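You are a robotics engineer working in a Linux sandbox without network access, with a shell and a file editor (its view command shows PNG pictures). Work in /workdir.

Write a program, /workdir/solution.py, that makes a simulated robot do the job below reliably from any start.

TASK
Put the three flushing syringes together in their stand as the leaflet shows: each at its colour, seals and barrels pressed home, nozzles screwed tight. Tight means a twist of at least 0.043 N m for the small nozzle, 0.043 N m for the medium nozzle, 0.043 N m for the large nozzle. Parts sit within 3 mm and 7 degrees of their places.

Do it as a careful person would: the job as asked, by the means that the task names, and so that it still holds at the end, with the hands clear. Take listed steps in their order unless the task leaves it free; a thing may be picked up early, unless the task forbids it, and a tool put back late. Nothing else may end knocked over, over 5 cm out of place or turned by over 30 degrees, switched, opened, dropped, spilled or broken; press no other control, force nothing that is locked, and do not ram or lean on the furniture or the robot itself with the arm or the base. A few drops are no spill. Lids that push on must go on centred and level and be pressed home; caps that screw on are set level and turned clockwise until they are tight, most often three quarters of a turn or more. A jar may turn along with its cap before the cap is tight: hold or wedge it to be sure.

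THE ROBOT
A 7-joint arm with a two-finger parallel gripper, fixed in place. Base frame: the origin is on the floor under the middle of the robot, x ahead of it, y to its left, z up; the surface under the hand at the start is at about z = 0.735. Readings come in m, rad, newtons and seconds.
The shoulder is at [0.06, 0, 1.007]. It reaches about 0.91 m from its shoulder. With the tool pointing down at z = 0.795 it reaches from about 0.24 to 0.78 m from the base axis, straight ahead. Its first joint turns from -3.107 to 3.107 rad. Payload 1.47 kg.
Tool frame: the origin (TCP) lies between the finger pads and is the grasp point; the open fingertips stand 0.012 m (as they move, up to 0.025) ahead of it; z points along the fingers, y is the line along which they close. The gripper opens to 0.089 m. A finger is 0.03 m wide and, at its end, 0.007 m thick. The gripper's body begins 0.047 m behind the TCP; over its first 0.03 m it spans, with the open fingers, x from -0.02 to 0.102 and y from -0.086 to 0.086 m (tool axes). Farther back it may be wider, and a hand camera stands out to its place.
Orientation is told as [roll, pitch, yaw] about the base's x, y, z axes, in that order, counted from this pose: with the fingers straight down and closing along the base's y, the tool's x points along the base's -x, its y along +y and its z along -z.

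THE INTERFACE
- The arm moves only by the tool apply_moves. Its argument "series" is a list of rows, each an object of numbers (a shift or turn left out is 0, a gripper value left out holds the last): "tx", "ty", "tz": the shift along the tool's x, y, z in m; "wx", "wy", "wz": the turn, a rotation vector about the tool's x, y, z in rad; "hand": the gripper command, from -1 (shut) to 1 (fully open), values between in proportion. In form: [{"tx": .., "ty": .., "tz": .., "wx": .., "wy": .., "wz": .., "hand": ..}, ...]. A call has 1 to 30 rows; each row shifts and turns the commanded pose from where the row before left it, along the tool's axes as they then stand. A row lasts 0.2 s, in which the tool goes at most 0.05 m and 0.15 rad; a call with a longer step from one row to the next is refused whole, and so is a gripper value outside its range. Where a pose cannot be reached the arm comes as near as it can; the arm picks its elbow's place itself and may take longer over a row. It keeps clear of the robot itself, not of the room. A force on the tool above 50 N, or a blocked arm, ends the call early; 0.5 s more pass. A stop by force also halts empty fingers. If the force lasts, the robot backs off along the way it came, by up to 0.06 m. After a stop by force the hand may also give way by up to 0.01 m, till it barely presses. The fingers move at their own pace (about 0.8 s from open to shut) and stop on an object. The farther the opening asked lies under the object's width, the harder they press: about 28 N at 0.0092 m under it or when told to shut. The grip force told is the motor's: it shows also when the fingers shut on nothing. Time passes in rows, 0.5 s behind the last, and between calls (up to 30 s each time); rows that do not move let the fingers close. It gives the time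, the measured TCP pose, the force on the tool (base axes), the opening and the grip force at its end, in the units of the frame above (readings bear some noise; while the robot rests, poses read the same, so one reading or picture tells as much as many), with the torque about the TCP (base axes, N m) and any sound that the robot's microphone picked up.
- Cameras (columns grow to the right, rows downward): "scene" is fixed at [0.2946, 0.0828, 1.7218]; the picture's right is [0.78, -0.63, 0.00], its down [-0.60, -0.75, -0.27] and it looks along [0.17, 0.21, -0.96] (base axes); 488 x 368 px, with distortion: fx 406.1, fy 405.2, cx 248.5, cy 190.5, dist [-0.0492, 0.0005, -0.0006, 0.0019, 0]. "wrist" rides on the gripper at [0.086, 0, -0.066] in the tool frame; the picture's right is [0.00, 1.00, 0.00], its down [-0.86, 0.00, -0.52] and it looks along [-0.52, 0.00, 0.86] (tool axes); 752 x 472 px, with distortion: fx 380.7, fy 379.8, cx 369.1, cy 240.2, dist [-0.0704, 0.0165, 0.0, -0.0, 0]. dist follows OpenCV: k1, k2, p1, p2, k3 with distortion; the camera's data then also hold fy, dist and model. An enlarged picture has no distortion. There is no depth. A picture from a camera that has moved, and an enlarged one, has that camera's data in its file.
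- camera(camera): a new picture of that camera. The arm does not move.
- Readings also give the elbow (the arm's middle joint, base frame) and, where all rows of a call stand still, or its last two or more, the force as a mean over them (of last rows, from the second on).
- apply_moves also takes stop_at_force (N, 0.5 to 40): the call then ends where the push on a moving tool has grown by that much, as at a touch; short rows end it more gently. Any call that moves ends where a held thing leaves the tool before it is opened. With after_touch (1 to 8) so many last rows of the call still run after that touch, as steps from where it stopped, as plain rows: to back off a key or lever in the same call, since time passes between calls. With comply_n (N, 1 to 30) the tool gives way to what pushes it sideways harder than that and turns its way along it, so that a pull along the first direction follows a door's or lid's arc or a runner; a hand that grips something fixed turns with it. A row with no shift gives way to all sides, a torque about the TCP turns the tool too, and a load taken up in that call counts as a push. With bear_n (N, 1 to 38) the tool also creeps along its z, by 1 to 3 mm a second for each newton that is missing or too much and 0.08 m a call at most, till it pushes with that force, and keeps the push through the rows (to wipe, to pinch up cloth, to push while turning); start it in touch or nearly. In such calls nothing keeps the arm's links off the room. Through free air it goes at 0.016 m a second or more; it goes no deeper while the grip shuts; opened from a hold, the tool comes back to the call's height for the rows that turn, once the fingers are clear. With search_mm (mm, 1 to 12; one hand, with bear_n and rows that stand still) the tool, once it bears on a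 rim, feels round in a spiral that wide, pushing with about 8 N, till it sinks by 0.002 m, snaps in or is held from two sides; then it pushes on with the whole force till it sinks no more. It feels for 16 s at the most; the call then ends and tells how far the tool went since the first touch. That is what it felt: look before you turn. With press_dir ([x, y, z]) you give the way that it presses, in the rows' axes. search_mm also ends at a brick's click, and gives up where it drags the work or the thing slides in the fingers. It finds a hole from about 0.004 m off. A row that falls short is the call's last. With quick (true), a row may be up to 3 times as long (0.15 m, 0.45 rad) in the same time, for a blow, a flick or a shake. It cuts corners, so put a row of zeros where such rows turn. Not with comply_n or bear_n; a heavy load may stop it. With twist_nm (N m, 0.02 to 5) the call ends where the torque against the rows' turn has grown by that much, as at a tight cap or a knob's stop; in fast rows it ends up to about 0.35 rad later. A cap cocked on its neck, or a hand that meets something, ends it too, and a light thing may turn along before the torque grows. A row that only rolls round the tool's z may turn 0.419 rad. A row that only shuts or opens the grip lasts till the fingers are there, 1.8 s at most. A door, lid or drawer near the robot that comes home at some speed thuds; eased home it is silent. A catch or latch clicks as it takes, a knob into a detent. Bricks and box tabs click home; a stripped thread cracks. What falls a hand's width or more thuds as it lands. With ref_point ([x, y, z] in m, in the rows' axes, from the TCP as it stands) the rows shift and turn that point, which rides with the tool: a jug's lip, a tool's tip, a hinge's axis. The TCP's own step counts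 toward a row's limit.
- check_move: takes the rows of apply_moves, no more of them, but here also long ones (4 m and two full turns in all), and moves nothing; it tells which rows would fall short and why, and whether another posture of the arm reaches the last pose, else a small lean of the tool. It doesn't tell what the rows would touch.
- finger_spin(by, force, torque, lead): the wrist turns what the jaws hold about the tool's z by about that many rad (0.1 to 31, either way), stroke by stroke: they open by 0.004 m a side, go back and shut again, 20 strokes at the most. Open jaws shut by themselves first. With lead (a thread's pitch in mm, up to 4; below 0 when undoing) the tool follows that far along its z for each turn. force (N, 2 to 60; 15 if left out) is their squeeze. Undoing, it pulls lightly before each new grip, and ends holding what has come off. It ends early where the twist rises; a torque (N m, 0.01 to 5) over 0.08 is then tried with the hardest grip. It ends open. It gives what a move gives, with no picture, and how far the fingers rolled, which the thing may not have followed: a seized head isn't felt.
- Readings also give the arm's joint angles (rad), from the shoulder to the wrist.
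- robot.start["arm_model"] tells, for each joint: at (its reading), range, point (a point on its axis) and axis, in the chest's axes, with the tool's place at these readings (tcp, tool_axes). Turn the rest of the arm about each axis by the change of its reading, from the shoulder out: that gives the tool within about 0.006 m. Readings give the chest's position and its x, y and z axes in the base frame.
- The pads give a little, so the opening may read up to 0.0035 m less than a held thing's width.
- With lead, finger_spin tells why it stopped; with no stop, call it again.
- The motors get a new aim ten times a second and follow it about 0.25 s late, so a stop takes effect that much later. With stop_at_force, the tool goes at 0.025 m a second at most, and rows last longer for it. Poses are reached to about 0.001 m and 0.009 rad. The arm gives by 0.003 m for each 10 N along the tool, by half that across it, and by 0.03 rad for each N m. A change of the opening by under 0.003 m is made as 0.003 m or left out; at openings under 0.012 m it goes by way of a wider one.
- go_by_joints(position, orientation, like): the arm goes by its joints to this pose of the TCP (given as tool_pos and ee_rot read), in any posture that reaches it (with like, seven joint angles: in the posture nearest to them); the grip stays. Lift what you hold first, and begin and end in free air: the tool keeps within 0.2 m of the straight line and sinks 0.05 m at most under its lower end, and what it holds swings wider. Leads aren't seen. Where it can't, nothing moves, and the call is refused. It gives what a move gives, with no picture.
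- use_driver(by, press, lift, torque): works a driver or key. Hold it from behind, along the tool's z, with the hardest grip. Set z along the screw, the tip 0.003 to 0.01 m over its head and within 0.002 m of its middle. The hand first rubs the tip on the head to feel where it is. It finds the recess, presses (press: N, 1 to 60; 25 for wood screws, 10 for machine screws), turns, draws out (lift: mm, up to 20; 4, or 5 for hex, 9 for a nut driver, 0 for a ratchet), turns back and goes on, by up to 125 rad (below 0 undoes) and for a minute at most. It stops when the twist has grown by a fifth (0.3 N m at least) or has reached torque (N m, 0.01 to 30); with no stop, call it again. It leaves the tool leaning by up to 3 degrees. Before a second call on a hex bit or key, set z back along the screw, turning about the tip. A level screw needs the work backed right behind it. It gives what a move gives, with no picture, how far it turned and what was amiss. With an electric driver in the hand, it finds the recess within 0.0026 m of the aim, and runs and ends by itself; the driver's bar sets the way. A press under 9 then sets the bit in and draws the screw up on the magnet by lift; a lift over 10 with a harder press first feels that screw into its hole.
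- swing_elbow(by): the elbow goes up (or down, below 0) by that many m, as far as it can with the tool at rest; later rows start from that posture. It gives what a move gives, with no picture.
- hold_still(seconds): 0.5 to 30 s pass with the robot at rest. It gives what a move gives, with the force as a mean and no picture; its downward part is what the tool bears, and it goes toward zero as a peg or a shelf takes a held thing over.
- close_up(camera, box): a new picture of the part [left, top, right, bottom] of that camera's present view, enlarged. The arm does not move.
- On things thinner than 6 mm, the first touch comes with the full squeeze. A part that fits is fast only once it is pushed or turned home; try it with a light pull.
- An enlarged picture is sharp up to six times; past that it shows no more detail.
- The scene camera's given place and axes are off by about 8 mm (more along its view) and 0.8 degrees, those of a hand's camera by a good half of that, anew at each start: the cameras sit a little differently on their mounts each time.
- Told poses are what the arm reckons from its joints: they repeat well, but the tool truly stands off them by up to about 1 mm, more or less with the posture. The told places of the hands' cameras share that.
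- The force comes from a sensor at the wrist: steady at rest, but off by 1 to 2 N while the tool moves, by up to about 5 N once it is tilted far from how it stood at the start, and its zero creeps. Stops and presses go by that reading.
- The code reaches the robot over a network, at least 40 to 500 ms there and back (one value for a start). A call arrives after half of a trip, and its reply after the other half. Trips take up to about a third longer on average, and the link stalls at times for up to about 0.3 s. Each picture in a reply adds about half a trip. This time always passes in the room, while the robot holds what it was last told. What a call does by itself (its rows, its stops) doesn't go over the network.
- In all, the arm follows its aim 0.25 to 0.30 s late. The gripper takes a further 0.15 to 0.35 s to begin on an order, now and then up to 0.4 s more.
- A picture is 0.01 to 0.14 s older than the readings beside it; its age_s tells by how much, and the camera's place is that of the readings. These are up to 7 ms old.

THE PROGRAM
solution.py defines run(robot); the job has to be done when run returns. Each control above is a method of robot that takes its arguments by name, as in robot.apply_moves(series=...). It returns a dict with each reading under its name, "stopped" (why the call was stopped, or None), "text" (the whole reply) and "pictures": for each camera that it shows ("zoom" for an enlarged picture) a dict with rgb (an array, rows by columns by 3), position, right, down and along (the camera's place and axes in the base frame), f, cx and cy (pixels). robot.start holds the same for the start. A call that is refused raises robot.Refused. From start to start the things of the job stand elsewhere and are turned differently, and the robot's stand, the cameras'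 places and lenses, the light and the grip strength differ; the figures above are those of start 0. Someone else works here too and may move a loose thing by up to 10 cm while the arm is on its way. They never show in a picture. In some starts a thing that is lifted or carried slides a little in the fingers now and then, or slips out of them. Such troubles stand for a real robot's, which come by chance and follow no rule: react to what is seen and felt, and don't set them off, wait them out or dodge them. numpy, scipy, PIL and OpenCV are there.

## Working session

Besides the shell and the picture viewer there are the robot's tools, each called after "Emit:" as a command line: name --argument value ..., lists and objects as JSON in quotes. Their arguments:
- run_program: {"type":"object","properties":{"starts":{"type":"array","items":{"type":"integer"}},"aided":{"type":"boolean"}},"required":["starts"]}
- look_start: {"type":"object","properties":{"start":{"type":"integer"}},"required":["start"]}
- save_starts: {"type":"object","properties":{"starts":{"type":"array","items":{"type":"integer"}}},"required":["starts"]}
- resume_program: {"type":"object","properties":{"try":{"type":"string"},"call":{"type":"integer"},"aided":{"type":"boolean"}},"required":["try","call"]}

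Start 0 reads:
clock: 0.0
tool_pos: [0.195, 0.4223, 1.0797]
ee_rot: [0.0, 0.0, 0.002]
ft_force: [0.0, 0.0, 0.0]
ft_torque: [0.0, 0.0, 0.0]
finger_gap: 0.0888
grasp_force: 0.0
joint angles: [1.237, -0.12, 0.023, 1.85, 0.002, 1.412, -1.883]
elbow: [0.0639, 0.016, 1.3039]
chest position: [0.0002, -0.0, 1.0069]
chest axes: [[1.0, 0.0004, 0.0], [-0.0004, 1.0, 0.0], [0.0, 0.0, 1.0]]
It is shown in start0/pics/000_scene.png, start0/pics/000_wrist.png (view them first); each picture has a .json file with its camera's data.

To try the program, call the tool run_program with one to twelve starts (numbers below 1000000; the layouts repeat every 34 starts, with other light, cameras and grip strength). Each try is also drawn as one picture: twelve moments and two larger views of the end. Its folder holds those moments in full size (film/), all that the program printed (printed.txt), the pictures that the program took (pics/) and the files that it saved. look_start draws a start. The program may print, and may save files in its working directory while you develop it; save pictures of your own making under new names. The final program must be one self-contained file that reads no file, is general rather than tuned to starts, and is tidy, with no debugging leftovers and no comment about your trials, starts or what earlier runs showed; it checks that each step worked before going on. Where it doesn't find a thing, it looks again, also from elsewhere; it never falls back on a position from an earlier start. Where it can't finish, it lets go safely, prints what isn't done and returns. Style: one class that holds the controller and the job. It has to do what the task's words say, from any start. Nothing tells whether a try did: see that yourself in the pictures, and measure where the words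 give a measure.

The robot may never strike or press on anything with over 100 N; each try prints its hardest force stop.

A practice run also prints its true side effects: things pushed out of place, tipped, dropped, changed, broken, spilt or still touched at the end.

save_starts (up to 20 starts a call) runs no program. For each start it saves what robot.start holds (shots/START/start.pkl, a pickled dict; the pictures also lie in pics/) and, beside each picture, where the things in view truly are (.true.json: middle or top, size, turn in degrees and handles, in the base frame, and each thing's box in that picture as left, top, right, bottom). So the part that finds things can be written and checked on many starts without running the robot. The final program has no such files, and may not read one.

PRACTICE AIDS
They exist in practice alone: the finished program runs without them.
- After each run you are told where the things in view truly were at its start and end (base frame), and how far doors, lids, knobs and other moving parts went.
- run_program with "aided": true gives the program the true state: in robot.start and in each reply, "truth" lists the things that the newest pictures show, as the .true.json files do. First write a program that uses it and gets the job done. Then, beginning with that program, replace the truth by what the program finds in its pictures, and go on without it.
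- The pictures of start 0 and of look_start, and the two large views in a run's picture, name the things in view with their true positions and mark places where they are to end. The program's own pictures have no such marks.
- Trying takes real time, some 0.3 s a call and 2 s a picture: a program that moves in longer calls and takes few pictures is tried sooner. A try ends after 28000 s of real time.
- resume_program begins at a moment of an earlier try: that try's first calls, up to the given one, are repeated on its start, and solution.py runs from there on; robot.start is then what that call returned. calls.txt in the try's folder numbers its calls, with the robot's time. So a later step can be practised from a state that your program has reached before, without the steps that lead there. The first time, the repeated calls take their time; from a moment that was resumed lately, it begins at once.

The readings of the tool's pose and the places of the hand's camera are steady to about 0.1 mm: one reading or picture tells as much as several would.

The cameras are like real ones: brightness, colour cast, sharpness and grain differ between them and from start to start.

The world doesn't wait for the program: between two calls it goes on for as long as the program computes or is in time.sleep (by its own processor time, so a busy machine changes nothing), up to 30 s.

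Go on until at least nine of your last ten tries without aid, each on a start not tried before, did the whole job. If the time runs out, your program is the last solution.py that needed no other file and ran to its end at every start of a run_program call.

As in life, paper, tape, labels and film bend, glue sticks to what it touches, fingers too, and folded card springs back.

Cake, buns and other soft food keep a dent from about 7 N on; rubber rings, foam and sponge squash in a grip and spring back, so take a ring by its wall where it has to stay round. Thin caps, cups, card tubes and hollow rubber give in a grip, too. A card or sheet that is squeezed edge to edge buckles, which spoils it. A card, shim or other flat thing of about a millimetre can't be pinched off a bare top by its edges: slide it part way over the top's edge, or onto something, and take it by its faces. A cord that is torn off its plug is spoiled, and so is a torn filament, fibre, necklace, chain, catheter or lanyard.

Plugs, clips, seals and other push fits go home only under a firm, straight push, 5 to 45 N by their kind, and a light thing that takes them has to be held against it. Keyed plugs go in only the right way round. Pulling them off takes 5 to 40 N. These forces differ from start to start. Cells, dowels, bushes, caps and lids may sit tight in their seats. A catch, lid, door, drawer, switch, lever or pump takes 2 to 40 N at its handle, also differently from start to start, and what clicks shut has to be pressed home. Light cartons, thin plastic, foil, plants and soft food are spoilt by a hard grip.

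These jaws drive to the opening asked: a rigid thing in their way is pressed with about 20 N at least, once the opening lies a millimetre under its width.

```bash
cd /workdir; ls -laR . | head -50; cat start0/pics/*.json; nproc; python3 -c "import cv2, numpy, scipy; print(cv2.__version__, numpy.__version__, scipy.__version__)"
```

```text
.:
total 16
drwxr-xr-x  4 agent agent 4096 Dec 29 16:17 .
drwxr-xr-x 22 root  root  4096 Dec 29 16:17 ..
drwxr-xr-x  2 agent agent 4096 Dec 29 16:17 pics
drwxr-xr-x  3 agent agent 4096 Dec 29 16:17 start0

./pics:
total 8
drwxr-xr-x 2 agent agent 4096 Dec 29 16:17 .
drwxr-xr-x 4 agent agent 4096 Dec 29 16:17 ..

./start0:
total 12
drwxr-xr-x 3 agent agent 4096 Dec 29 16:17 .
drwxr-xr-x 4 agent agent 4096 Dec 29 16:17 ..
drwxr-xr-x 2 agent agent 4096 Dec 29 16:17 pics

./start0/pics:
total 728
drwxr-xr-x 2 agent agent   4096 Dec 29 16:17 .
drwxr-xr-x 3 agent agent   4096 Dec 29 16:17 ..
-rw-r--r-- 1 agent agent    276 Jan  1  1970 000_scene.json
-rw-r--r-- 1 agent agent 235987 Jan  1  1970 000_scene.png
-rw-r--r-- 1 agent agent    268 Jan  1  1970 000_wrist.json
-rw-r--r-- 1 agent agent 490012 Jan  1  1970 000_wrist.png
{"position": [0.2946, 0.0828, 1.7218], "right": [0.7784, -0.6277, 0.0], "down": [-0.6045, -0.7496, -0.2696], "along": [0.1692, 0.2099, -0.963], "f": 406.1, "cx": 248.5, "cy": 190.5, "fy": 405.2, "dist": [-0.0492, 0.0005, -0.0006, 0.0019, 0], "model": "radial", "age_s": 0.065}{"position": [0.109, 0.4237, 1.1467], "right": [-0.0024, 1.0, -0.0007], "down": [0.8556, 0.0025, 0.5176], "along": [0.5176, 0.0006, -0.8556], "f": 380.7, "cx": 369.1, "cy": 240.2, "fy": 379.8, "dist": [-0.0704, 0.0165, 0.0, -0.0, 0], "model": "radial", "age_s": 0.038}2
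4.12.0 2.3.5 1.16.1
```

View /workdir/start0/pics/000_scene.png

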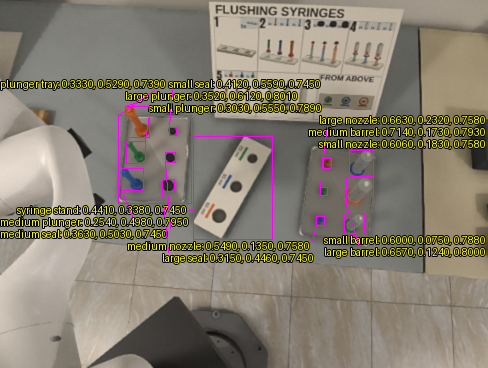

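View /workdir/start0/pics/000_wrist.png

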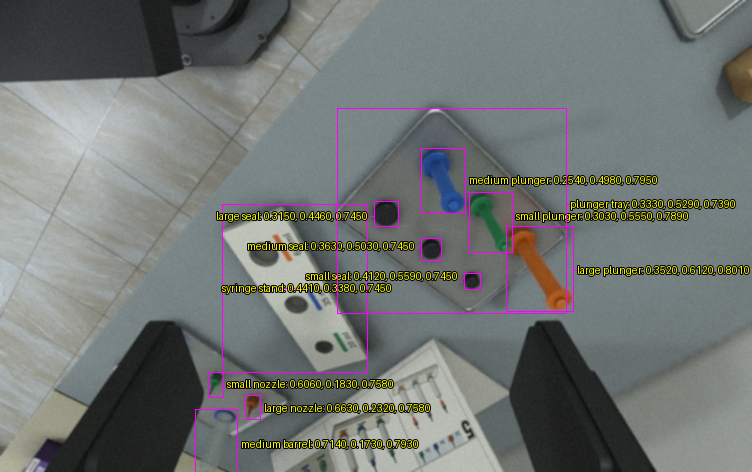

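Emit:
save_starts --starts '[0,1,2,3,4,5,6,7,8,9,10,11,12,13,14,15,16,17,18,19]'

```text
shots/0: start.pkl, pics/000_scene.true.json, pics/000_wrist.true.json
shots/1: start.pkl, pics/000_scene.true.json, pics/000_wrist.true.json
shots/2: start.pkl, pics/000_scene.true.json, pics/000_wrist.true.json
shots/3: start.pkl, pics/000_scene.true.json, pics/000_wrist.true.json
shots/4: start.pkl, pics/000_scene.true.json, pics/000_wrist.true.json
shots/5: start.pkl, pics/000_scene.true.json, pics/000_wrist.true.json
shots/6: start.pkl, pics/000_scene.true.json, pics/000_wrist.true.json
shots/7: start.pkl, pics/000_scene.true.json, pics/000_wrist.true.json
shots/8: start.pkl, pics/000_scene.true.json, pics/000_wrist.true.json
shots/9: start.pkl, pics/000_scene.true.json, pics/000_wrist.true.json
shots/10: start.pkl, pics/000_scene.true.json, pics/000_wrist.true.json
shots/11: start.pkl, pics/000_scene.true.json, pics/000_wrist.true.json
shots/12: start.pkl, pics/000_scene.true.json, pics/000_wrist.true.json
shots/13: start.pkl, pics/000_scene.true.json, pics/000_wrist.true.json
shots/14: start.pkl, pics/000_scene.true.json, pics/000_wrist.true.json
shots/15: start.pkl, pics/000_scene.true.json, pics/000_wrist.true.json
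shots/16: start.pkl, pics/000_scene.true.json, pics/000_wrist.true.json
shots/17: start.pkl, pics/000_scene.true.json, pics/000_wrist.true.json
shots/18: start.pkl, pics/000_scene.true.json, pics/000_wrist.true.json
shots/19: start.pkl, pics/000_scene.true.json, pics/000_wrist.true.json
```

```bash
cd /workdir; cat > solution.py <<'EOF'
import numpy as np, cv2
def run(robot):
    print({k:(v if k!='pictures' else list(v)) for k,v in robot.start.items()})
    r=robot.close_up(camera='scene', box=[200,0,410,125])
    print(r['text'])
    r=robot.close_up(camera='scene', box=[205,10,300,85])
    r=robot.close_up(camera='scene', box=[295,10,405,85])
    r=robot.close_up(camera='scene', box=[205,60,310,120])
    r=robot.close_up(camera='scene', box=[300,60,405,120])
    r=robot.close_up(camera='scene', box=[290,135,390,245])
    r=robot.close_up(camera='scene', box=[105,100,205,210])
    r=robot.close_up(camera='scene', box=[185,130,285,245])
    r=robot.close_up(camera='wrist', box=[340,100,590,320])
    print({k:(v if k!='rgb' else v.shape) for k,v in r['pictures']['zoom'].items()})
EOF
```

```text
(no output)
```

Emit:
run_program --starts '[0]' --aided true

```text
start 0: the program ran to its end; ended at 4 s after 9 calls; force stops 0; side effects: none; picture: runs/002_start0/film.png
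truly, at the start (base frame, m): syringe stand middle [0.441, 0.338, 0.745], turned -158.0 degrees; small plunger middle [0.303, 0.555, 0.789], turned -41.0 degrees; medium plunger middle [0.254, 0.498, 0.795], turned -41.0 degrees; large plunger middle [0.352, 0.612, 0.801], turned -41.0 degrees; small seal middle [0.412, 0.559, 0.745], turned -41.0 degrees; small barrel middle [0.6, 0.075, 0.788], turned -49.0 degrees; small nozzle middle [0.606, 0.183, 0.758], turned -49.0 degrees; medium seal middle [0.363, 0.503, 0.745], turned -41.0 degrees; medium barrel middle [0.714, 0.173, 0.793], turned -49.0 degrees; medium nozzle middle [0.549, 0.135, 0.758], turned -49.0 degrees; large seal middle [0.315, 0.446, 0.745], turned -41.0 degrees; large barrel middle [0.657, 0.124, 0.8], turned -49.0 degrees; large nozzle middle [0.663, 0.232, 0.758], turned -49.0 degrees; plunger tray middle [0.333, 0.529, 0.739], turned -41.0 degrees
truly, at the end (base frame, m): syringe stand middle [0.441, 0.338, 0.745], turned -158.0 degrees; small plunger middle [0.303, 0.555, 0.789], turned -41.0 degrees; medium plunger middle [0.254, 0.498, 0.795], turned -41.0 degrees; large plunger middle [0.352, 0.612, 0.801], turned -41.0 degrees; small seal middle [0.412, 0.559, 0.745], turned -41.0 degrees; small barrel middle [0.6, 0.075, 0.788], turned -49.0 degrees; small nozzle middle [0.606, 0.183, 0.758], turned -49.0 degrees; medium seal middle [0.363, 0.503, 0.745], turned -41.0 degrees; medium barrel middle [0.714, 0.173, 0.793], turned -49.0 degrees; medium nozzle middle [0.549, 0.135, 0.758], turned -49.0 degrees; large seal middle [0.315, 0.446, 0.745], turned -41.0 degrees; large barrel middle [0.657, 0.124, 0.8], turned -49.0 degrees; large nozzle middle [0.663, 0.232, 0.758],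 turned -49.0 degrees; plunger tray middle [0.333, 0.529, 0.739], turned -41.0 degrees
9, 0.013], 'yaw': -41.0, 'tilt': 0, 'foot_top_z': [0.739, 0.752]}, {'name': 'small barrel', 'centre': [0.6, 0.075, 0.788], 'size': [0.033, 0.033, 0.097], 'yaw': -49.0, 'tilt': 0, 'foot_top_z': [0.739, 0.836]}, {'name': 'small nozzle', 'centre': [0.606, 0.183, 0.758], 'size': [0.016, 0.016, 0.038], 'yaw': -49.0, 'tilt': 0, 'foot_top_z': [0.739, 0.777]}, {'name': 'medium seal', 'centre': [0.363, 0.503, 0.745], 'size': [0.023, 0.023, 0.013], 'yaw': -41.0, 'tilt': 0, 'foot_top_z': [0.739, 0.752]}, {'name': 'medium barrel', 'centre': [0.714, 0.173, 0.793], 'size': [0.037, 0.037, 0.108], 'yaw': -49.0, 'tilt': 0, 'foot_top_z': [0.739, 0.847]}, {'name': 'medium nozzle', 'centre': [0.549, 0.135, 0.758], 'size': [0.018, 0.018, 0.038], 'yaw': -49.0, 'tilt': 0, 'foot_top_z': [0.739, 0.777]}, {'name': 'large seal', 'centre': [0.315, 0.446, 0.745], 'size': [0.028, 0.028, 0.013], 'yaw': -41.0, 'tilt': 0, 'foot_top_z': [0.739, 0.752]}, {'name': 'large barrel', 'centre': [0.657, 0.124, 0.8], 'size': [0.042, 0.042, 0.122], 'yaw': -49.0, 'tilt': 0, 'foot_top_z': [0.739, 0.861]}, {'name': 'large nozzle', 'centre': [0.663, 0.232, 0.758], 'size': [0.019, 0.019, 0.038], 'yaw': -49.0, 'tilt': 0, 'foot_top_z': [0.739, 0.777]}, {'name': 'plunger tray', 'centre': [0.333, 0.529, 0.739], 'size': [0.17, 0.24, 0.008], 'yaw': -41.0, 'tilt': 0, 'foot_top_z': [0.735, 0.743]}], 'pictures': ['scene', 'wrist'], 'arm_model': {'at': [1.23674, -0.12008, 0.02234, 1.8497, 0.00244, 1.41215, -1.88356], 'range': [[-3.05433, 3.05433], [-2.02458, 2.05949], [-3.05433, 3.05433], [-0.05236, 3.15905], [-3.05433, 3.05433], [-1.65806, 3.10669], [-3.05433, 3.05433]], 'point': [[0.06, 0.0, 0.0], [0.06, 0.0, 0.0], [0.0485, -0.0332, 0.2909],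 [0.0645, 0.0164, 0.2972], [0.1719, 0.35, 0.3195], [0.1719, 0.35, 0.3195], [0.1953, 0.4223, 0.2225]], 'axis': [[0.0, 0.0, 1.0], [-0.9447, 0.3278, 0.0], [-0.0393, -0.1132, 0.9928], [-0.9518, 0.3068, -0.0027], [0.3033, 0.9397, -0.1582], [-0.9517, 0.3071, -0.0003], [0.0002, -0.0003, -1.0]], 'slides': [False, False, False, False, False, False, False], 'tcp': [0.1953, 0.4223, 0.0727], 'tool_axes': [[-1.0, -0.0005, -0.0002], [-0.0005, 1.0, -0.0003], [0.0002, -0.0003, -1.0]]}}
2.29 times; it has an f, cx and cy of its own
{'position': array([0.1092, 0.4237, 1.1467]), 'right': array([-2.1e-03,  1.0e+00, -7.0e-04]), 'down': array([0.8556, 0.0021, 0.5176]), 'along': array([ 5.176e-01,  5.000e-04, -8.556e-01]), 'f': 790.2, 'cx': 169.7, 'cy': 301.0, 'age_s': 0.019, 'rgb': (472, 752, 3)}
```

```bash
cd /workdir; ls -R runs/002_start0; cat runs/002_start0/printed.txt | head -c 6000; echo; cat runs/002_start0/calls.txt; cat shots/0/pics/000_scene.true.json
```

```text
runs/002_start0:
calls.txt
film
film.png
pics
printed.txt
solution.py

runs/002_start0/film:
00_0s.png
01_0s.png
02_0s.png
03_0s.png
04_0s.png
05_0s.png
06_4s.png
07_4s.png
08_4s.png
09_4s.png
10_4s.png
11_4s.png

runs/002_start0/pics:
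000_scene.json
000_scene.png
000_wrist.json
000_wrist.png
001_zoom.json
001_zoom.png
002_zoom.json
002_zoom.png
003_zoom.json
003_zoom.png
004_zoom.json
004_zoom.png
005_zoom.json
005_zoom.png
006_zoom.json
006_zoom.png
007_zoom.json
007_zoom.png
008_zoom.json
008_zoom.png
009_zoom.json
009_zoom.png
{'stopped': None, 'text': 'clock: 0.0\ntool_pos: [0.195, 0.4223, 1.0797]\nee_rot: [0.0, 0.0, 0.002]\nft_force: [0.0, 0.0, 0.0]\nft_torque: [0.0, 0.0, 0.0]\nfinger_gap: 0.0888\ngrasp_force: 0.0\njoint angles: [1.237, -0.12, 0.023, 1.85, 0.002, 1.412, -1.883]\nelbow: [0.0639, 0.016, 1.3039]\nchest position: [0.0002, -0.0, 1.0069]\nchest axes: [[1.0, 0.0004, 0.0], [-0.0004, 1.0, 0.0], [0.0, 0.0, 1.0]]', 'clock': 0.0, 'tool_pos': [0.195, 0.4223, 1.0797], 'ee_rot': [0.0, 0.0, 0.002], 'ft_force': [0.0, 0.0, 0.0], 'ft_torque': [0.0, 0.0, 0.0], 'finger_gap': 0.0888, 'grasp_force': 0.0, 'joint angles': [1.237, -0.12, 0.023, 1.85, 0.002, 1.412, -1.883], 'elbow': [0.0639, 0.016, 1.3039], 'chest position': [0.0002, -0.0, 1.0069], 'chest axes': [[1.0, 0.0004, 0.0], [-0.0004, 1.0, 0.0], [0.0, 0.0, 1.0]], 'truth': [{'name': 'syringe stand', 'centre': [0.441, 0.338, 0.745], 'size': [0.26, 0.08, 0.02], 'yaw': -158.0, 'tilt': 0, 'foot_top_z': [0.735, 0.755]}, {'name': 'small plunger', 'centre': [0.303, 0.555, 0.789], 'size': [0.026, 0.026, 0.1], 'yaw': -41.0, 'tilt': 0, 'foot_top_z': [0.739, 0.839]}, {'name': 'medium plunger', 'centre': [0.254, 0.498, 0.795], 'size': [0.03, 0.03, 0.111], 'yaw': -41.0, 'tilt': 0, 'foot_top_z': [0.739, 0.85]}, {'name': 'large plunger', 'centre': [0.352, 0.612, 0.801], 'size': [0.035, 0.035, 0.125], 'yaw': -41.0, 'tilt': 0, 'foot_top_z': [0.739, 0.864]}, {'name': 'small seal', 'centre': [0.412, 0.559, 0.745], 'size': [0.019, 0.019, 0.013], 'yaw': -41.0, 'tilt': 0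, 'foot_top_z': [0.739, 0.752]}, {'name': 'small barrel', 'centre': [0.6, 0.075, 0.788], 'size': [0.033, 0.033, 0.097], 'yaw': -49.0, 'tilt': 0, 'foot_top_z': [0.739, 0.836]}, {'name': 'small nozzle', 'centre': [0.606, 0.183, 0.758], 'size': [0.016, 0.016, 0.038], 'yaw': -49.0, 'tilt': 0, 'foot_top_z': [0.739, 0.777]}, {'name': 'medium seal', 'centre': [0.363, 0.503, 0.745], 'size': [0.023, 0.023, 0.013], 'yaw': -41.0, 'tilt': 0, 'foot_top_z': [0.739, 0.752]}, {'name': 'medium barrel', 'centre': [0.714, 0.173, 0.793], 'size': [0.037, 0.037, 0.108], 'yaw': -49.0, 'tilt': 0, 'foot_top_z': [0.739, 0.847]}, {'name': 'medium nozzle', 'centre': [0.549, 0.135, 0.758], 'size': [0.018, 0.018, 0.038], 'yaw': -49.0, 'tilt': 0, 'foot_top_z': [0.739, 0.777]}, {'name': 'large seal', 'centre': [0.315, 0.446, 0.745], 'size': [0.028, 0.028, 0.013], 'yaw': -41.0, 'tilt': 0, 'foot_top_z': [0.739, 0.752]}, {'name': 'large barrel', 'centre': [0.657, 0.124, 0.8], 'size': [0.042, 0.042, 0.122], 'yaw': -49.0, 'tilt': 0, 'foot_top_z': [0.739, 0.861]}, {'name': 'large nozzle', 'centre': [0.663, 0.232, 0.758], 'size': [0.019, 0.019, 0.038], 'yaw': -49.0, 'tilt': 0, 'foot_top_z': [0.739, 0.777]}, {'name': 'plunger tray', 'centre': [0.333, 0.529, 0.739], 'size': [0.17, 0.24, 0.008], 'yaw': -41.0, 'tilt': 0, 'foot_top_z': [0.735, 0.743]}], 'pictures': ['scene', 'wrist'], 'arm_model': {'at': [1.23674, -0.12008, 0.02234, 1.8497, 0.00244, 1.41215, -1.88356], 'range': [[-3.05433, 3.05433], [-2.02458, 2.05949], [-3.05433, 3.05433], [-0.05236, 3.15905], [-3.05433, 3.05433], [-1.65806, 3.10669], [-3.05433, 3.05433]], 'point': [[0.06, 0.0, 0.0], [0.06, 0.0, 0.0], [0.0485, -0.0332, 0.2909], [0.0645, 0.0164, 0.2972], [0.1719, 0.35, 0.3195], [0.1719, 0.35, 0.3195], [0.1953, 0.4223, 0.2225]], 'axis': [[0.0, 0.0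, 1.0], [-0.9447, 0.3278, 0.0], [-0.0393, -0.1132, 0.9928], [-0.9518, 0.3068, -0.0027], [0.3033, 0.9397, -0.1582], [-0.9517, 0.3071, -0.0003], [0.0002, -0.0003, -1.0]], 'slides': [False, False, False, False, False, False, False], 'tcp': [0.1953, 0.4223, 0.0727], 'tool_axes': [[-1.0, -0.0005, -0.0002], [-0.0005, 1.0, -0.0003], [0.0002, -0.0003, -1.0]]}}
2.29 times; it has an f, cx and cy of its own
{'position': array([0.1092, 0.4237, 1.1467]), 'right': array([-2.1e-03,  1.0e+00, -7.0e-04]), 'down': array([0.8556, 0.0021, 0.5176]), 'along': array([ 5.176e-01,  5.000e-04, -8.556e-01]), 'f': 790.2, 'cx': 169.7, 'cy': 301.0, 'age_s': 0.019, 'rgb': (472, 752, 3)}

1 0.2 s close_up
2 0.6 s close_up
3 1.0 s close_up
4 1.4 s close_up
5 1.9 s close_up
6 2.3 s close_up
7 2.7 s close_up
8 3.1 s close_up
9 3.5 s close_up
{"time_s": 0.0, "things": [{"name": "syringe stand", "centre": [0.441, 0.338, 0.745], "size": [0.26, 0.08, 0.02], "yaw": -158.0, "tilt": 0, "foot_top_z": [0.735, 0.755], "box": [193, 136, 272, 239]}, {"name": "small plunger", "centre": [0.303, 0.555, 0.789], "size": [0.026, 0.026, 0.1], "yaw": -41.0, "tilt": 0, "foot_top_z": [0.739, 0.839], "box": [126, 141, 145, 163]}, {"name": "medium plunger", "centre": [0.254, 0.498, 0.795], "size": [0.03, 0.03, 0.111], "yaw": -41.0, "tilt": 0, "foot_top_z": [0.739, 0.85], "box": [121, 168, 143, 190]}, {"name": "large plunger", "centre": [0.352, 0.612, 0.801], "size": [0.035, 0.035, 0.125], "yaw": -41.0, "tilt": 0, "foot_top_z": [0.739, 0.864], "box": [125, 106, 149, 137]}, {"name": "small seal", "centre": [0.412, 0.559, 0.745], "size": [0.019, 0.019, 0.013], "yaw": -41.0, "tilt": 0, "foot_top_z": [0.739, 0.752], "box": [169, 127, 176, 135]}, {"name": "small barrel", "centre": [0.6, 0.075, 0.788], "size": [0.033, 0.033, 0.097], "yaw":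 -49.0, "tilt": 0, "foot_top_z": [0.739, 0.836], "box": [344, 213, 364, 233]}, {"name": "small nozzle", "centre": [0.606, 0.183, 0.758], "size": [0.016, 0.016, 0.038], "yaw": -49.0, "tilt": 0, "foot_top_z": [0.739, 0.777], "box": [320, 187, 327, 195]}, {"name": "medium seal", "centre": [0.363, 0.503, 0.745], "size": [0.023, 0.023, 0.013], "yaw": -41.0, "tilt": 0, "foot_top_z": [0.739, 0.752], "box": [165, 152, 175, 162]}, {"name": "medium barrel", "centre": [0.714, 0.173, 0.793], "size": [0.037, 0.037, 0.108], "yaw": -49.0, "tilt": 0, "foot_top_z": [0.739, 0.847], "box": [349, 150, 373, 176]}, {"name": "medium nozzle", "centre": [0.549, 0.135, 0.758], "size": [0.018, 0.018, 0.038], "yaw": -49.0, "tilt": 0, "foot_top_z": [0.739, 0.777], "box": [316, 216, 324, 225]}, {"name": "large seal", "centre": [0.315, 0.446, 0.745], "size": [0.028, 0.028, 0.013], "yaw": -41.0, "tilt": 0, "foot_top_z": [0.739, 0.752], "box": [162, 179, 174, 191]}, {"name": "large barrel", "centre": [0.657, 0.124, 0.8], "size": [0.042, 0.042, 0.122], "yaw": -49.0, "tilt": 0, "foot_top_z": [0.739, 0.861], "box": [346, 177, 373, 205]}, {"name": "large nozzle", "centre": [0.663, 0.232, 0.758], "size": [0.019, 0.019, 0.038], "yaw": -49.0, "tilt": 0, "foot_top_z": [0.739, 0.777], "box": [323, 158, 331, 168]}, {"name": "plunger tray", "centre": [0.333, 0.529, 0.739], "size": [0.17, 0.24, 0.008], "yaw": -41.0, "tilt": 0, "foot_top_z": [0.735, 0.743], "box": [118, 115, 191, 203]}]}
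```

View /workdir/runs/002_start0/pics/001_zoom.png

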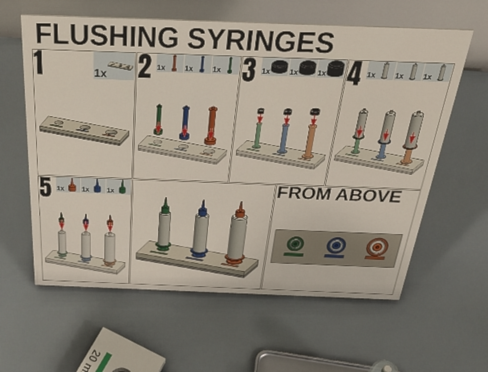

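View /workdir/runs/002_start0/film.png

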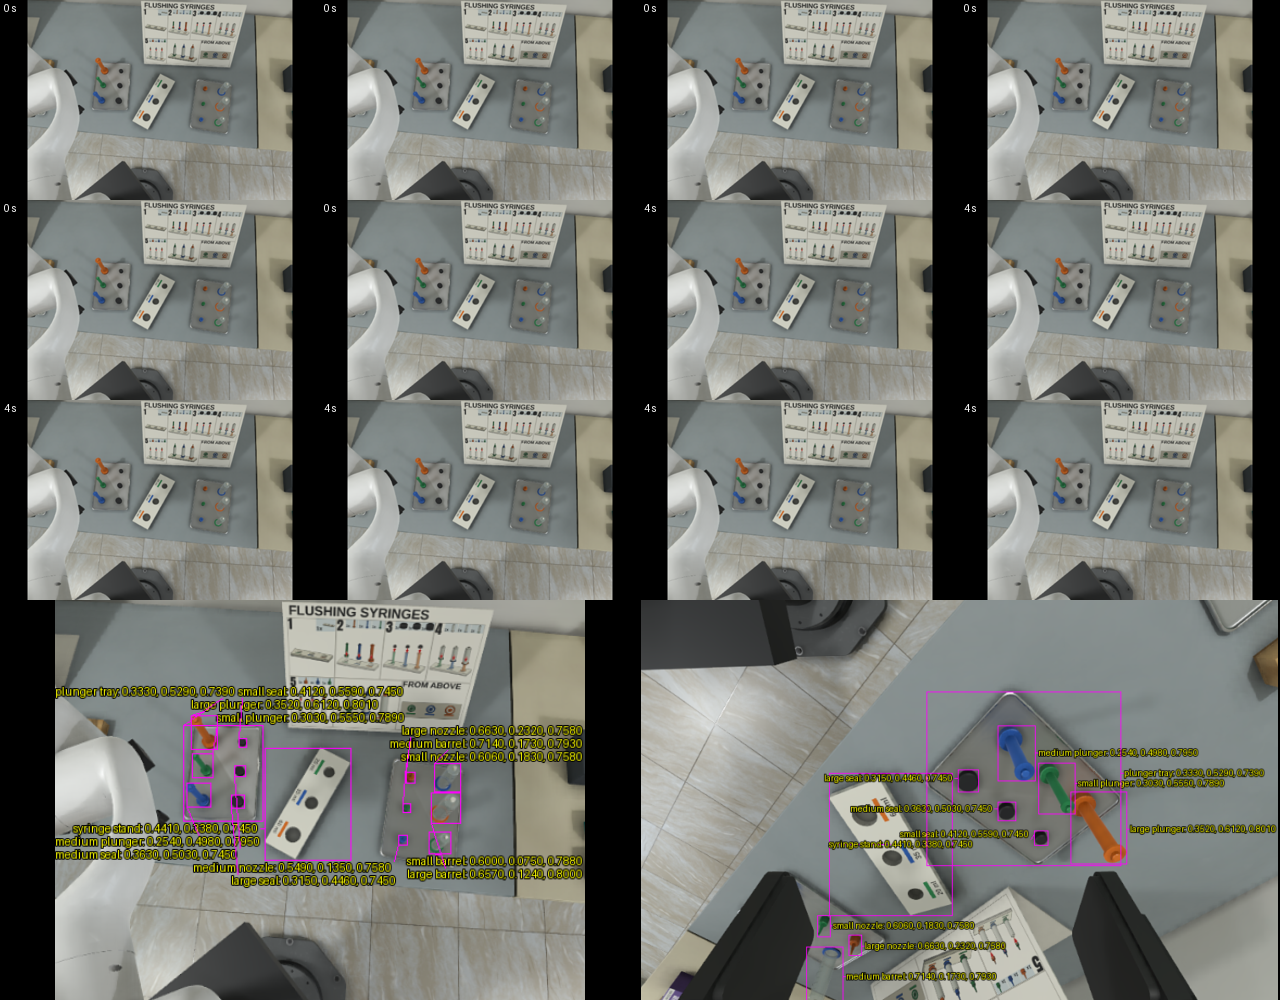

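```bash
cd /workdir; python3 -c "
import cv2,numpy as np
ims=[cv2.imread(f'runs/002_start0/pics/00{i}_zoom.png') for i in range(2,9)]
print([i.shape for i in ims])
a=np.vstack([np.hstack(ims[0:2]),np.hstack(ims[2:4])]); cv2.imwrite('pics/a.png',a)
a=np.hstack(ims[4:7]); cv2.imwrite('pics/b.png',a)
"
```

```text
[(372, 488, 3), (372, 488, 3), (372, 488, 3), (372, 488, 3), (372, 488, 3), (372, 488, 3), (372, 488, 3)]
```

View /workdir/pics/a.png

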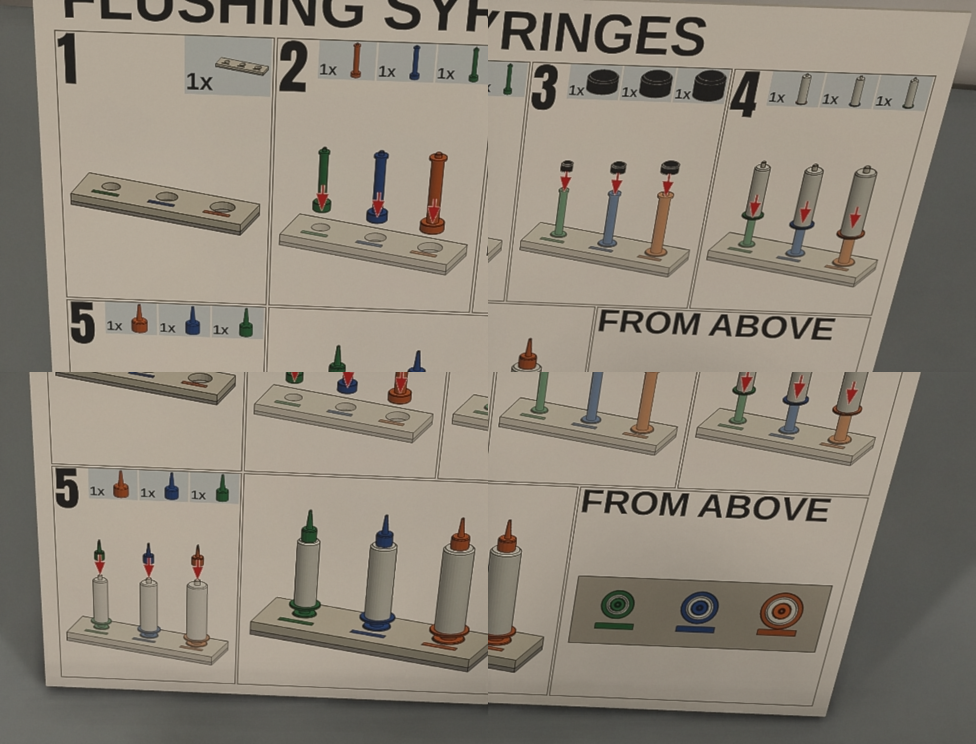

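View /workdir/pics/b.png

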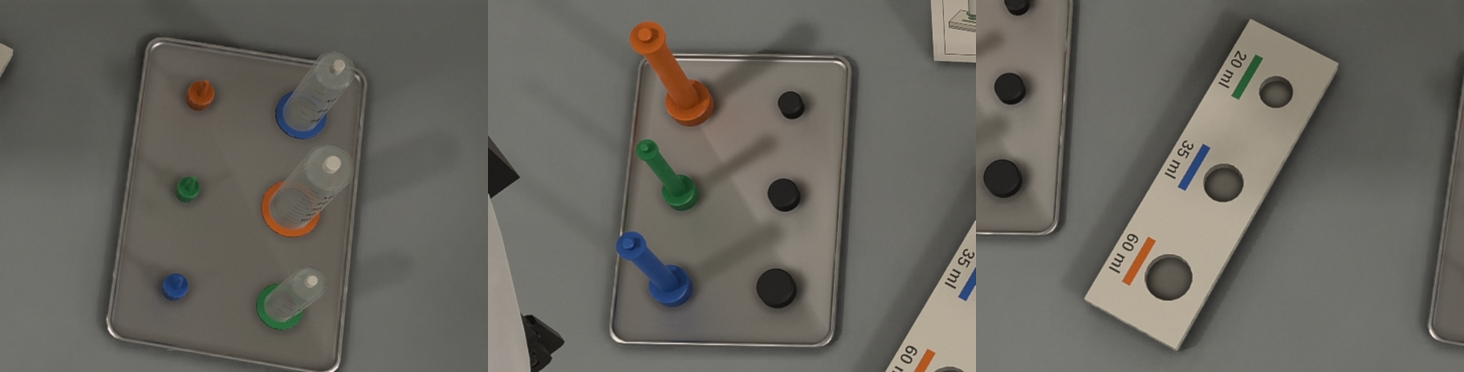

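```bash
cd /workdir; python3 -c "
import cv2,numpy as np,pickle,json
ims=[];w=[]
for s in range(20):
    d=pickle.load(open(f'shots/{s}/start.pkl','rb'))
    im=d['pictures']['scene']['rgb'][...,::-1].copy(); cv2.putText(im,str(s),(5,20),0,0.7,(0,0,255),2); ims.append(im)
    im=d['pictures']['wrist']['rgb'][...,::-1].copy(); cv2.putText(im,str(s),(5,30),0,1,(0,0,255),2); w.append(cv2.resize(im,None,fx=.6,fy=.6,interpolation=cv2.INTER_AREA))
    p=d['pictures']['scene']
    print(s,ims[-1].shape,im.shape,d['tool_pos'],d['ee_rot'],d['joint angles'],p['position'],p['along'],p['f'],d['pictures']['wrist']['f'], d['chest position'])
print(d['pictures']['scene'].keys())
cv2.imwrite('pics/a.png',np.vstack([np.hstack(ims[i*4:i*4+4]) for i in range(5)]))
cv2.imwrite('pics/b.png',np.vstack([np.hstack(w[i*4:i*4+4]) for i in range(5)]))
for s in range(20):
    t=json.load(open(f'shots/{s}/pics/000_scene.true.json'))['things']
    print(s,len(t),[(x['name'],x['centre'],x['yaw'],x['size']) for x in t if 'stand' in x['name'] or 'tray' in x['name'] or x['name']=='large barrel'])
"
```

```text
0 (368, 488, 3) (472, 752, 3) [0.195, 0.4223, 1.0797] [0.0, 0.0, 0.002] [1.237, -0.12, 0.023, 1.85, 0.002, 1.412, -1.883] [0.2946 0.0828 1.7218] [ 0.1692  0.2099 -0.963 ] 406.1 380.7 [0.0002, -0.0, 1.0069]
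1 (368, 488, 3) (472, 752, 3) [0.3882, 0.0403, 1.0613] [0.0, 0.0, 0.0] [1.398, -0.916, -0.808, 2.194, -0.613, 1.66, -2.372] [ 0.3029 -0.1772  2.0271] [ 0.0833  0.312  -0.9464] 480.8 380.7 [-0.0002, -0.0, 1.007]
2 (368, 488, 3) (472, 752, 3) [0.3209, 0.3088, 1.0444] [-0.002, 0.002, -0.002] [0.841, -0.251, 0.023, 2.08, 0.007, 1.316, -2.278] [0.2538 0.2263 1.6684] [ 0.2387  0.2278 -0.944 ] 417.5 380.7 [0.0002, 0.0001, 1.0071]
3 (368, 488, 3) (472, 752, 3) [0.128, 0.3771, 1.0289] [0.003, 0.0, 0.001] [1.393, -0.325, -0.002, 2.192, 0.0, 1.272, -1.751] [ 0.3224 -0.1673  2.0486] [ 0.0905  0.3998 -0.9121] 480.8 380.7 [0.0, -0.0001, 1.007]
4 (368, 488, 3) (472, 752, 3) [0.445, 0.1255, 0.9825] [0.0, 0.002, -0.002] [1.646, -0.616, -1.112, 2.197, -0.565, 1.297, -2.351] [0.1337 0.4234 1.638 ] [ 0.3291 -0.1123 -0.9376] 371.7 380.7 [0.0001, -0.0001, 1.0071]
5 (368, 488, 3) (472, 752, 3) [0.4567, 0.0755, 0.9854] [0.0, 0.0, 0.0] [1.604, -0.733, -1.133, 2.185, -0.667, 1.374, -2.393] [0.2954 0.275  1.7577] [ 0.281   0.1249 -0.9515] 468.4 380.7 [0.0001, 0.0, 1.007]
6 (368, 488, 3) (472, 752, 3) [0.1866, 0.3074, 1.0657] [0.0, 0.0, 0.0] [1.176, -0.497, 0.003, 2.225, 0.002, 1.414, -1.963] [0.3264 0.148  1.7218] [ 0.146   0.1707 -0.9744] 401.5 380.7 [0.0002, -0.0, 1.007]
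7 (368, 488, 3) (472, 752, 3) [0.4181, -0.0201, 1.0145] [-0.002, -0.002, 0.0] [1.318, -0.935, -0.96, 2.241, -0.723, 1.564, -2.52] [ 0.3837 -0.0573  1.7008] [ 0.0537  0.416  -0.9078] 429.7 380.7 [0.0001, 0.0003, 1.007]
8 (368, 488, 3) (472, 752, 3) [0.4152, -0.0285, 1.0865] [0.002, 0.0, 0.002] [-1.379, -0.791, 0.845, 2.058, 0.565, 1.66, 2.487] [0.1302 0.2034 1.7001] [ 0.2919  0.2091 -0.9333] 465.7 380.7 [0.0001, 0.0, 1.007]
9 (368, 488, 3) (472, 752, 3) [0.4567, 0.1707, 1.0664] [0.0, 0.0, 0.002] [1.709, -0.419, -1.075, 1.916, -0.37, 1.443, -2.421] [-0.2801  0.3969  1.3269] [ 0.8161 -0.1508 -0.5579] 419.0 380.7 [0.0001, -0.0001, 1.007]
10 (368, 488, 3) (472, 752, 3) [0.3732, 0.1382, 0.9915] [0.002, -0.003, -0.005] [1.267, -0.62, -0.702, 2.388, -0.403, 1.272, -2.349] [0.2191 0.2245 1.7198] [ 0.3584  0.1546 -0.9207] 453.5 380.7 [0.0, 0.0, 1.0069]
11 (368, 488, 3) (472, 752, 3) [0.3759, 0.3787, 1.0862] [-0.003, -0.002, 0.006] [0.859, 0.054, 0.019, 1.635, -0.003, 1.454, -2.269] [ 0.6331 -0.2928  1.3217] [-0.3024  0.759  -0.5766] 459.1 380.7 [-0.0001, -0.0002, 1.0069]
12 (368, 488, 3) (472, 752, 3) [0.3828, 0.1503, 1.0579] [0.0, -0.002, 0.0] [1.306, -0.567, -0.663, 2.173, -0.34, 1.44, -2.374] [ 0.3332 -0.0558  2.0626] [ 0.0987  0.2828 -0.9541] 480.8 380.7 [-0.0001, 0.0001, 1.0069]
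13 (368, 488, 3) (472, 752, 3) [0.2387, 0.297, 1.0107] [-0.002, 0.0, 0.0] [1.025, -0.445, 0.003, 2.342, 0.002, 1.244, -2.115] [ 0.3552 -0.1644  1.6092] [ 0.0866  0.5704 -0.8168] 441.4 380.7 [-0.0, 0.0, 1.0069]
14 (368, 488, 3) (472, 752, 3) [0.3623, 0.3379, 1.0122] [0.0, 0.0, 0.0] [0.838, -0.079, 0.002, 1.998, 0.0, 1.222, -2.3] [ 0.3358 -0.0261  2.0531] [ 0.0684  0.2376 -0.9689] 480.8 380.7 [-0.0002, 0.0002, 1.0069]
15 (368, 488, 3) (472, 752, 3) [0.4113, 0.2126, 1.0731] [0.002, 0.002, 0.0] [1.028, -0.257, -0.422, 1.979, -0.105, 1.398, -2.505] [0.2095 0.0477 1.7175] [ 0.2214  0.2057 -0.9532] 438.7 380.7 [-0.0, -0.0001, 1.0069]
16 (368, 488, 3) (472, 752, 3) [0.1236, 0.4057, 0.9787] [-0.002, 0.0, 0.0] [1.405, -0.201, 0.009, 2.222, 0.002, 1.122, -1.728] [0.269  0.1258 1.7092] [ 0.1902  0.2169 -0.9575] 458.5 380.7 [-0.0001, -0.0, 1.0068]
17 (368, 488, 3) (472, 752, 3) [0.4029, 0.0609, 1.037] [0.0, -0.002, 0.0] [1.438, -0.857, -0.874, 2.222, -0.618, 1.559, -2.358] [0.2051 0.2094 1.7683] [ 0.1504  0.1217 -0.9811] 434.4 380.7 [-0.0001, -0.0, 1.0069]
18 (368, 488, 3) (472, 752, 3) [0.233, 0.4019, 1.0414] [0.0, 0.0, 0.0] [1.145, -0.141, 0.017, 1.979, 0.002, 1.302, -1.979] [0.4547 0.1356 1.703 ] [-0.0206  0.3505 -0.9363] 361.5 380.7 [0.0001, -0.0001, 1.0069]
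19 (368, 488, 3) (472, 752, 3) [0.3955, 0.1359, 1.0862] [-0.002, 0.0, 0.001] [1.297, -0.543, -0.677, 2.07, -0.332, 1.517, -2.429] [0.2644 0.2413 1.727 ] [ 0.2033  0.2067 -0.957 ] 438.3 380.7 [-0.0, 0.0, 1.007]
dict_keys(['position', 'right', 'down', 'along', 'f', 'cx', 'cy', 'fy', 'dist', 'model', 'age_s', 'rgb'])
0 14 [('syringe stand', [0.441, 0.338, 0.745], -158.0, [0.26, 0.08, 0.02]), ('large barrel', [0.657, 0.124, 0.8], -49.0, [0.042, 0.042, 0.122]), ('plunger tray', [0.333, 0.529, 0.739], -41.0, [0.17, 0.24, 0.008])]
1 14 [('syringe stand', [0.479, 0.263, 0.745], 114.0, [0.26, 0.08, 0.02]), ('large barrel', [0.69, 0.064, 0.8], -40.0, [0.042, 0.042, 0.122]), ('barrel tray', [0.661, 0.089, 0.739], -40.0, [0.17, 0.24, 0.008])]
2 14 [('syringe stand', [0.493, 0.375, 0.745], -170.0, [0.26, 0.08, 0.02]), ('large barrel', [0.708, 0.212, 0.8], -50.0, [0.042, 0.042, 0.122]), ('plunger tray', [0.338, 0.549, 0.739], -47.0, [0.17, 0.24, 0.008])]
3 14 [('syringe stand', [0.436, 0.372, 0.745], -104.0, [0.26, 0.08, 0.02]), ('large barrel', [0.643, 0.155, 0.8], -38.0, [0.042, 0.042, 0.122]), ('plunger tray', [0.257, 0.513, 0.739], -52.0, [0.17, 0.24, 0.008])]
4 14 [('syringe stand', [0.449, 0.391, 0.745], 47.0, [0.26, 0.08, 0.02]), ('large barrel', [0.637, 0.15, 0.8], -62.0, [0.042, 0.042, 0.122]), ('barrel tray', [0.619, 0.184, 0.739], -62.0, [0.17, 0.24, 0.008])]
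5 14 [('syringe stand', [0.545, 0.378, 0.745], -107.0, [0.26, 0.08, 0.02]), ('large barrel', [0.732, 0.146, 0.8], -30.0, [0.042, 0.042, 0.122]), ('barrel tray', [0.699, 0.165, 0.739], -30.0, [0.17, 0.24, 0.008])]
6 14 [('syringe stand', [0.549, 0.399, 0.745], 108.0, [0.26, 0.08, 0.02]), ('large barrel', [0.746, 0.115, 0.8], -33.0, [0.042, 0.042, 0.122]), ('plunger tray', [0.334, 0.543, 0.739], -49.0, [0.17, 0.24, 0.008])]
7 14 [('syringe stand', [0.421, 0.274, 0.745], 142.0, [0.26, 0.08, 0.02]), ('large barrel', [0.715, 0.089, 0.8], -46.0, [0.042, 0.042, 0.122]), ('barrel tray', [0.689, 0.116, 0.739], -46.0, [0.17, 0.24, 0.008])]
8 14 [('syringe stand', [0.472, 0.433, 0.745], 134.0, [0.26, 0.08, 0.02]), ('large barrel', [0.625, 0.131, 0.8], -62.0, [0.042, 0.042, 0.122]), ('barrel tray', [0.607, 0.165, 0.739], -62.0, [0.17, 0.24, 0.008])]
9 15 [('syringe stand', [0.517, 0.295, 0.745], -80.0, [0.26, 0.08, 0.02]), ('large barrel', [0.672, 0.018, 0.8], -69.0, [0.042, 0.042, 0.122]), ('barrel tray', [0.658, 0.053, 0.739], -69.0, [0.17, 0.24, 0.008])]
10 14 [('syringe stand', [0.549, 0.348, 0.745], 163.0, [0.26, 0.08, 0.02]), ('large barrel', [0.728, 0.123, 0.8], -41.0, [0.042, 0.042, 0.122]), ('barrel tray', [0.7, 0.148, 0.739], -41.0, [0.17, 0.24, 0.008])]
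11 16 [('syringe stand', [0.345, 0.34, 0.745], 108.0, [0.26, 0.08, 0.02]), ('large barrel', [0.622, 0.197, 0.8], -41.0, [0.042, 0.042, 0.122]), ('barrel tray', [0.593, 0.222, 0.739], -41.0, [0.17, 0.24, 0.008]), ('plunger tray', [0.204, 0.595, 0.739], -28.0, [0.17, 0.24, 0.008])]
12 13 [('syringe stand', [0.502, 0.292, 0.745], 164.0, [0.26, 0.08, 0.02]), ('large barrel', [0.749, 0.117, 0.8], -45.0, [0.042, 0.042, 0.122])]
13 14 [('syringe stand', [0.413, 0.287, 0.745], 34.0, [0.26, 0.08, 0.02]), ('large barrel', [0.605, 0.134, 0.8], -55.0, [0.042, 0.042, 0.122]), ('plunger tray', [0.27, 0.435, 0.739], -44.0, [0.17, 0.24, 0.008])]
14 15 [('syringe stand', [0.455, 0.344, 0.745], 111.0, [0.26, 0.08, 0.02]), ('large barrel', [0.679, 0.077, 0.8], -69.0, [0.042, 0.042, 0.122]), ('plunger tray', [0.21, 0.464, 0.739], -50.0, [0.17, 0.24, 0.008])]
15 15 [('syringe stand', [0.443, 0.289, 0.745], -120.0, [0.26, 0.08, 0.02]), ('large barrel', [0.697, 0.026, 0.8], -28.0, [0.042, 0.042, 0.122]), ('plunger tray', [0.292, 0.47, 0.739], -42.0, [0.17, 0.24, 0.008])]
16 15 [('syringe stand', [0.477, 0.333, 0.745], -172.0, [0.26, 0.08, 0.02]), ('large barrel', [0.732, 0.132, 0.8], -52.0, [0.042, 0.042, 0.122]), ('plunger tray', [0.282, 0.483, 0.739], -36.0, [0.17, 0.24, 0.008])]
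17 14 [('syringe stand', [0.44, 0.357, 0.745], 65.0, [0.26, 0.08, 0.02]), ('large barrel', [0.626, 0.073, 0.8], -41.0, [0.042, 0.042, 0.122]), ('barrel tray', [0.598, 0.098, 0.739], -41.0, [0.17, 0.24, 0.008])]
18 14 [('syringe stand', [0.372, 0.408, 0.745], -122.0, [0.26, 0.08, 0.02]), ('large barrel', [0.594, 0.255, 0.8], -61.0, [0.042, 0.042, 0.122]), ('plunger tray', [0.269, 0.626, 0.739], -48.0, [0.17, 0.24, 0.008])]
19 14 [('syringe stand', [0.488, 0.401, 0.745], 83.0, [0.26, 0.08, 0.02]), ('large barrel', [0.691, 0.156, 0.8], -50.0, [0.042, 0.042, 0.122]), ('barrel tray', [0.666, 0.185, 0.739], -50.0, [0.17, 0.24, 0.008])]
```

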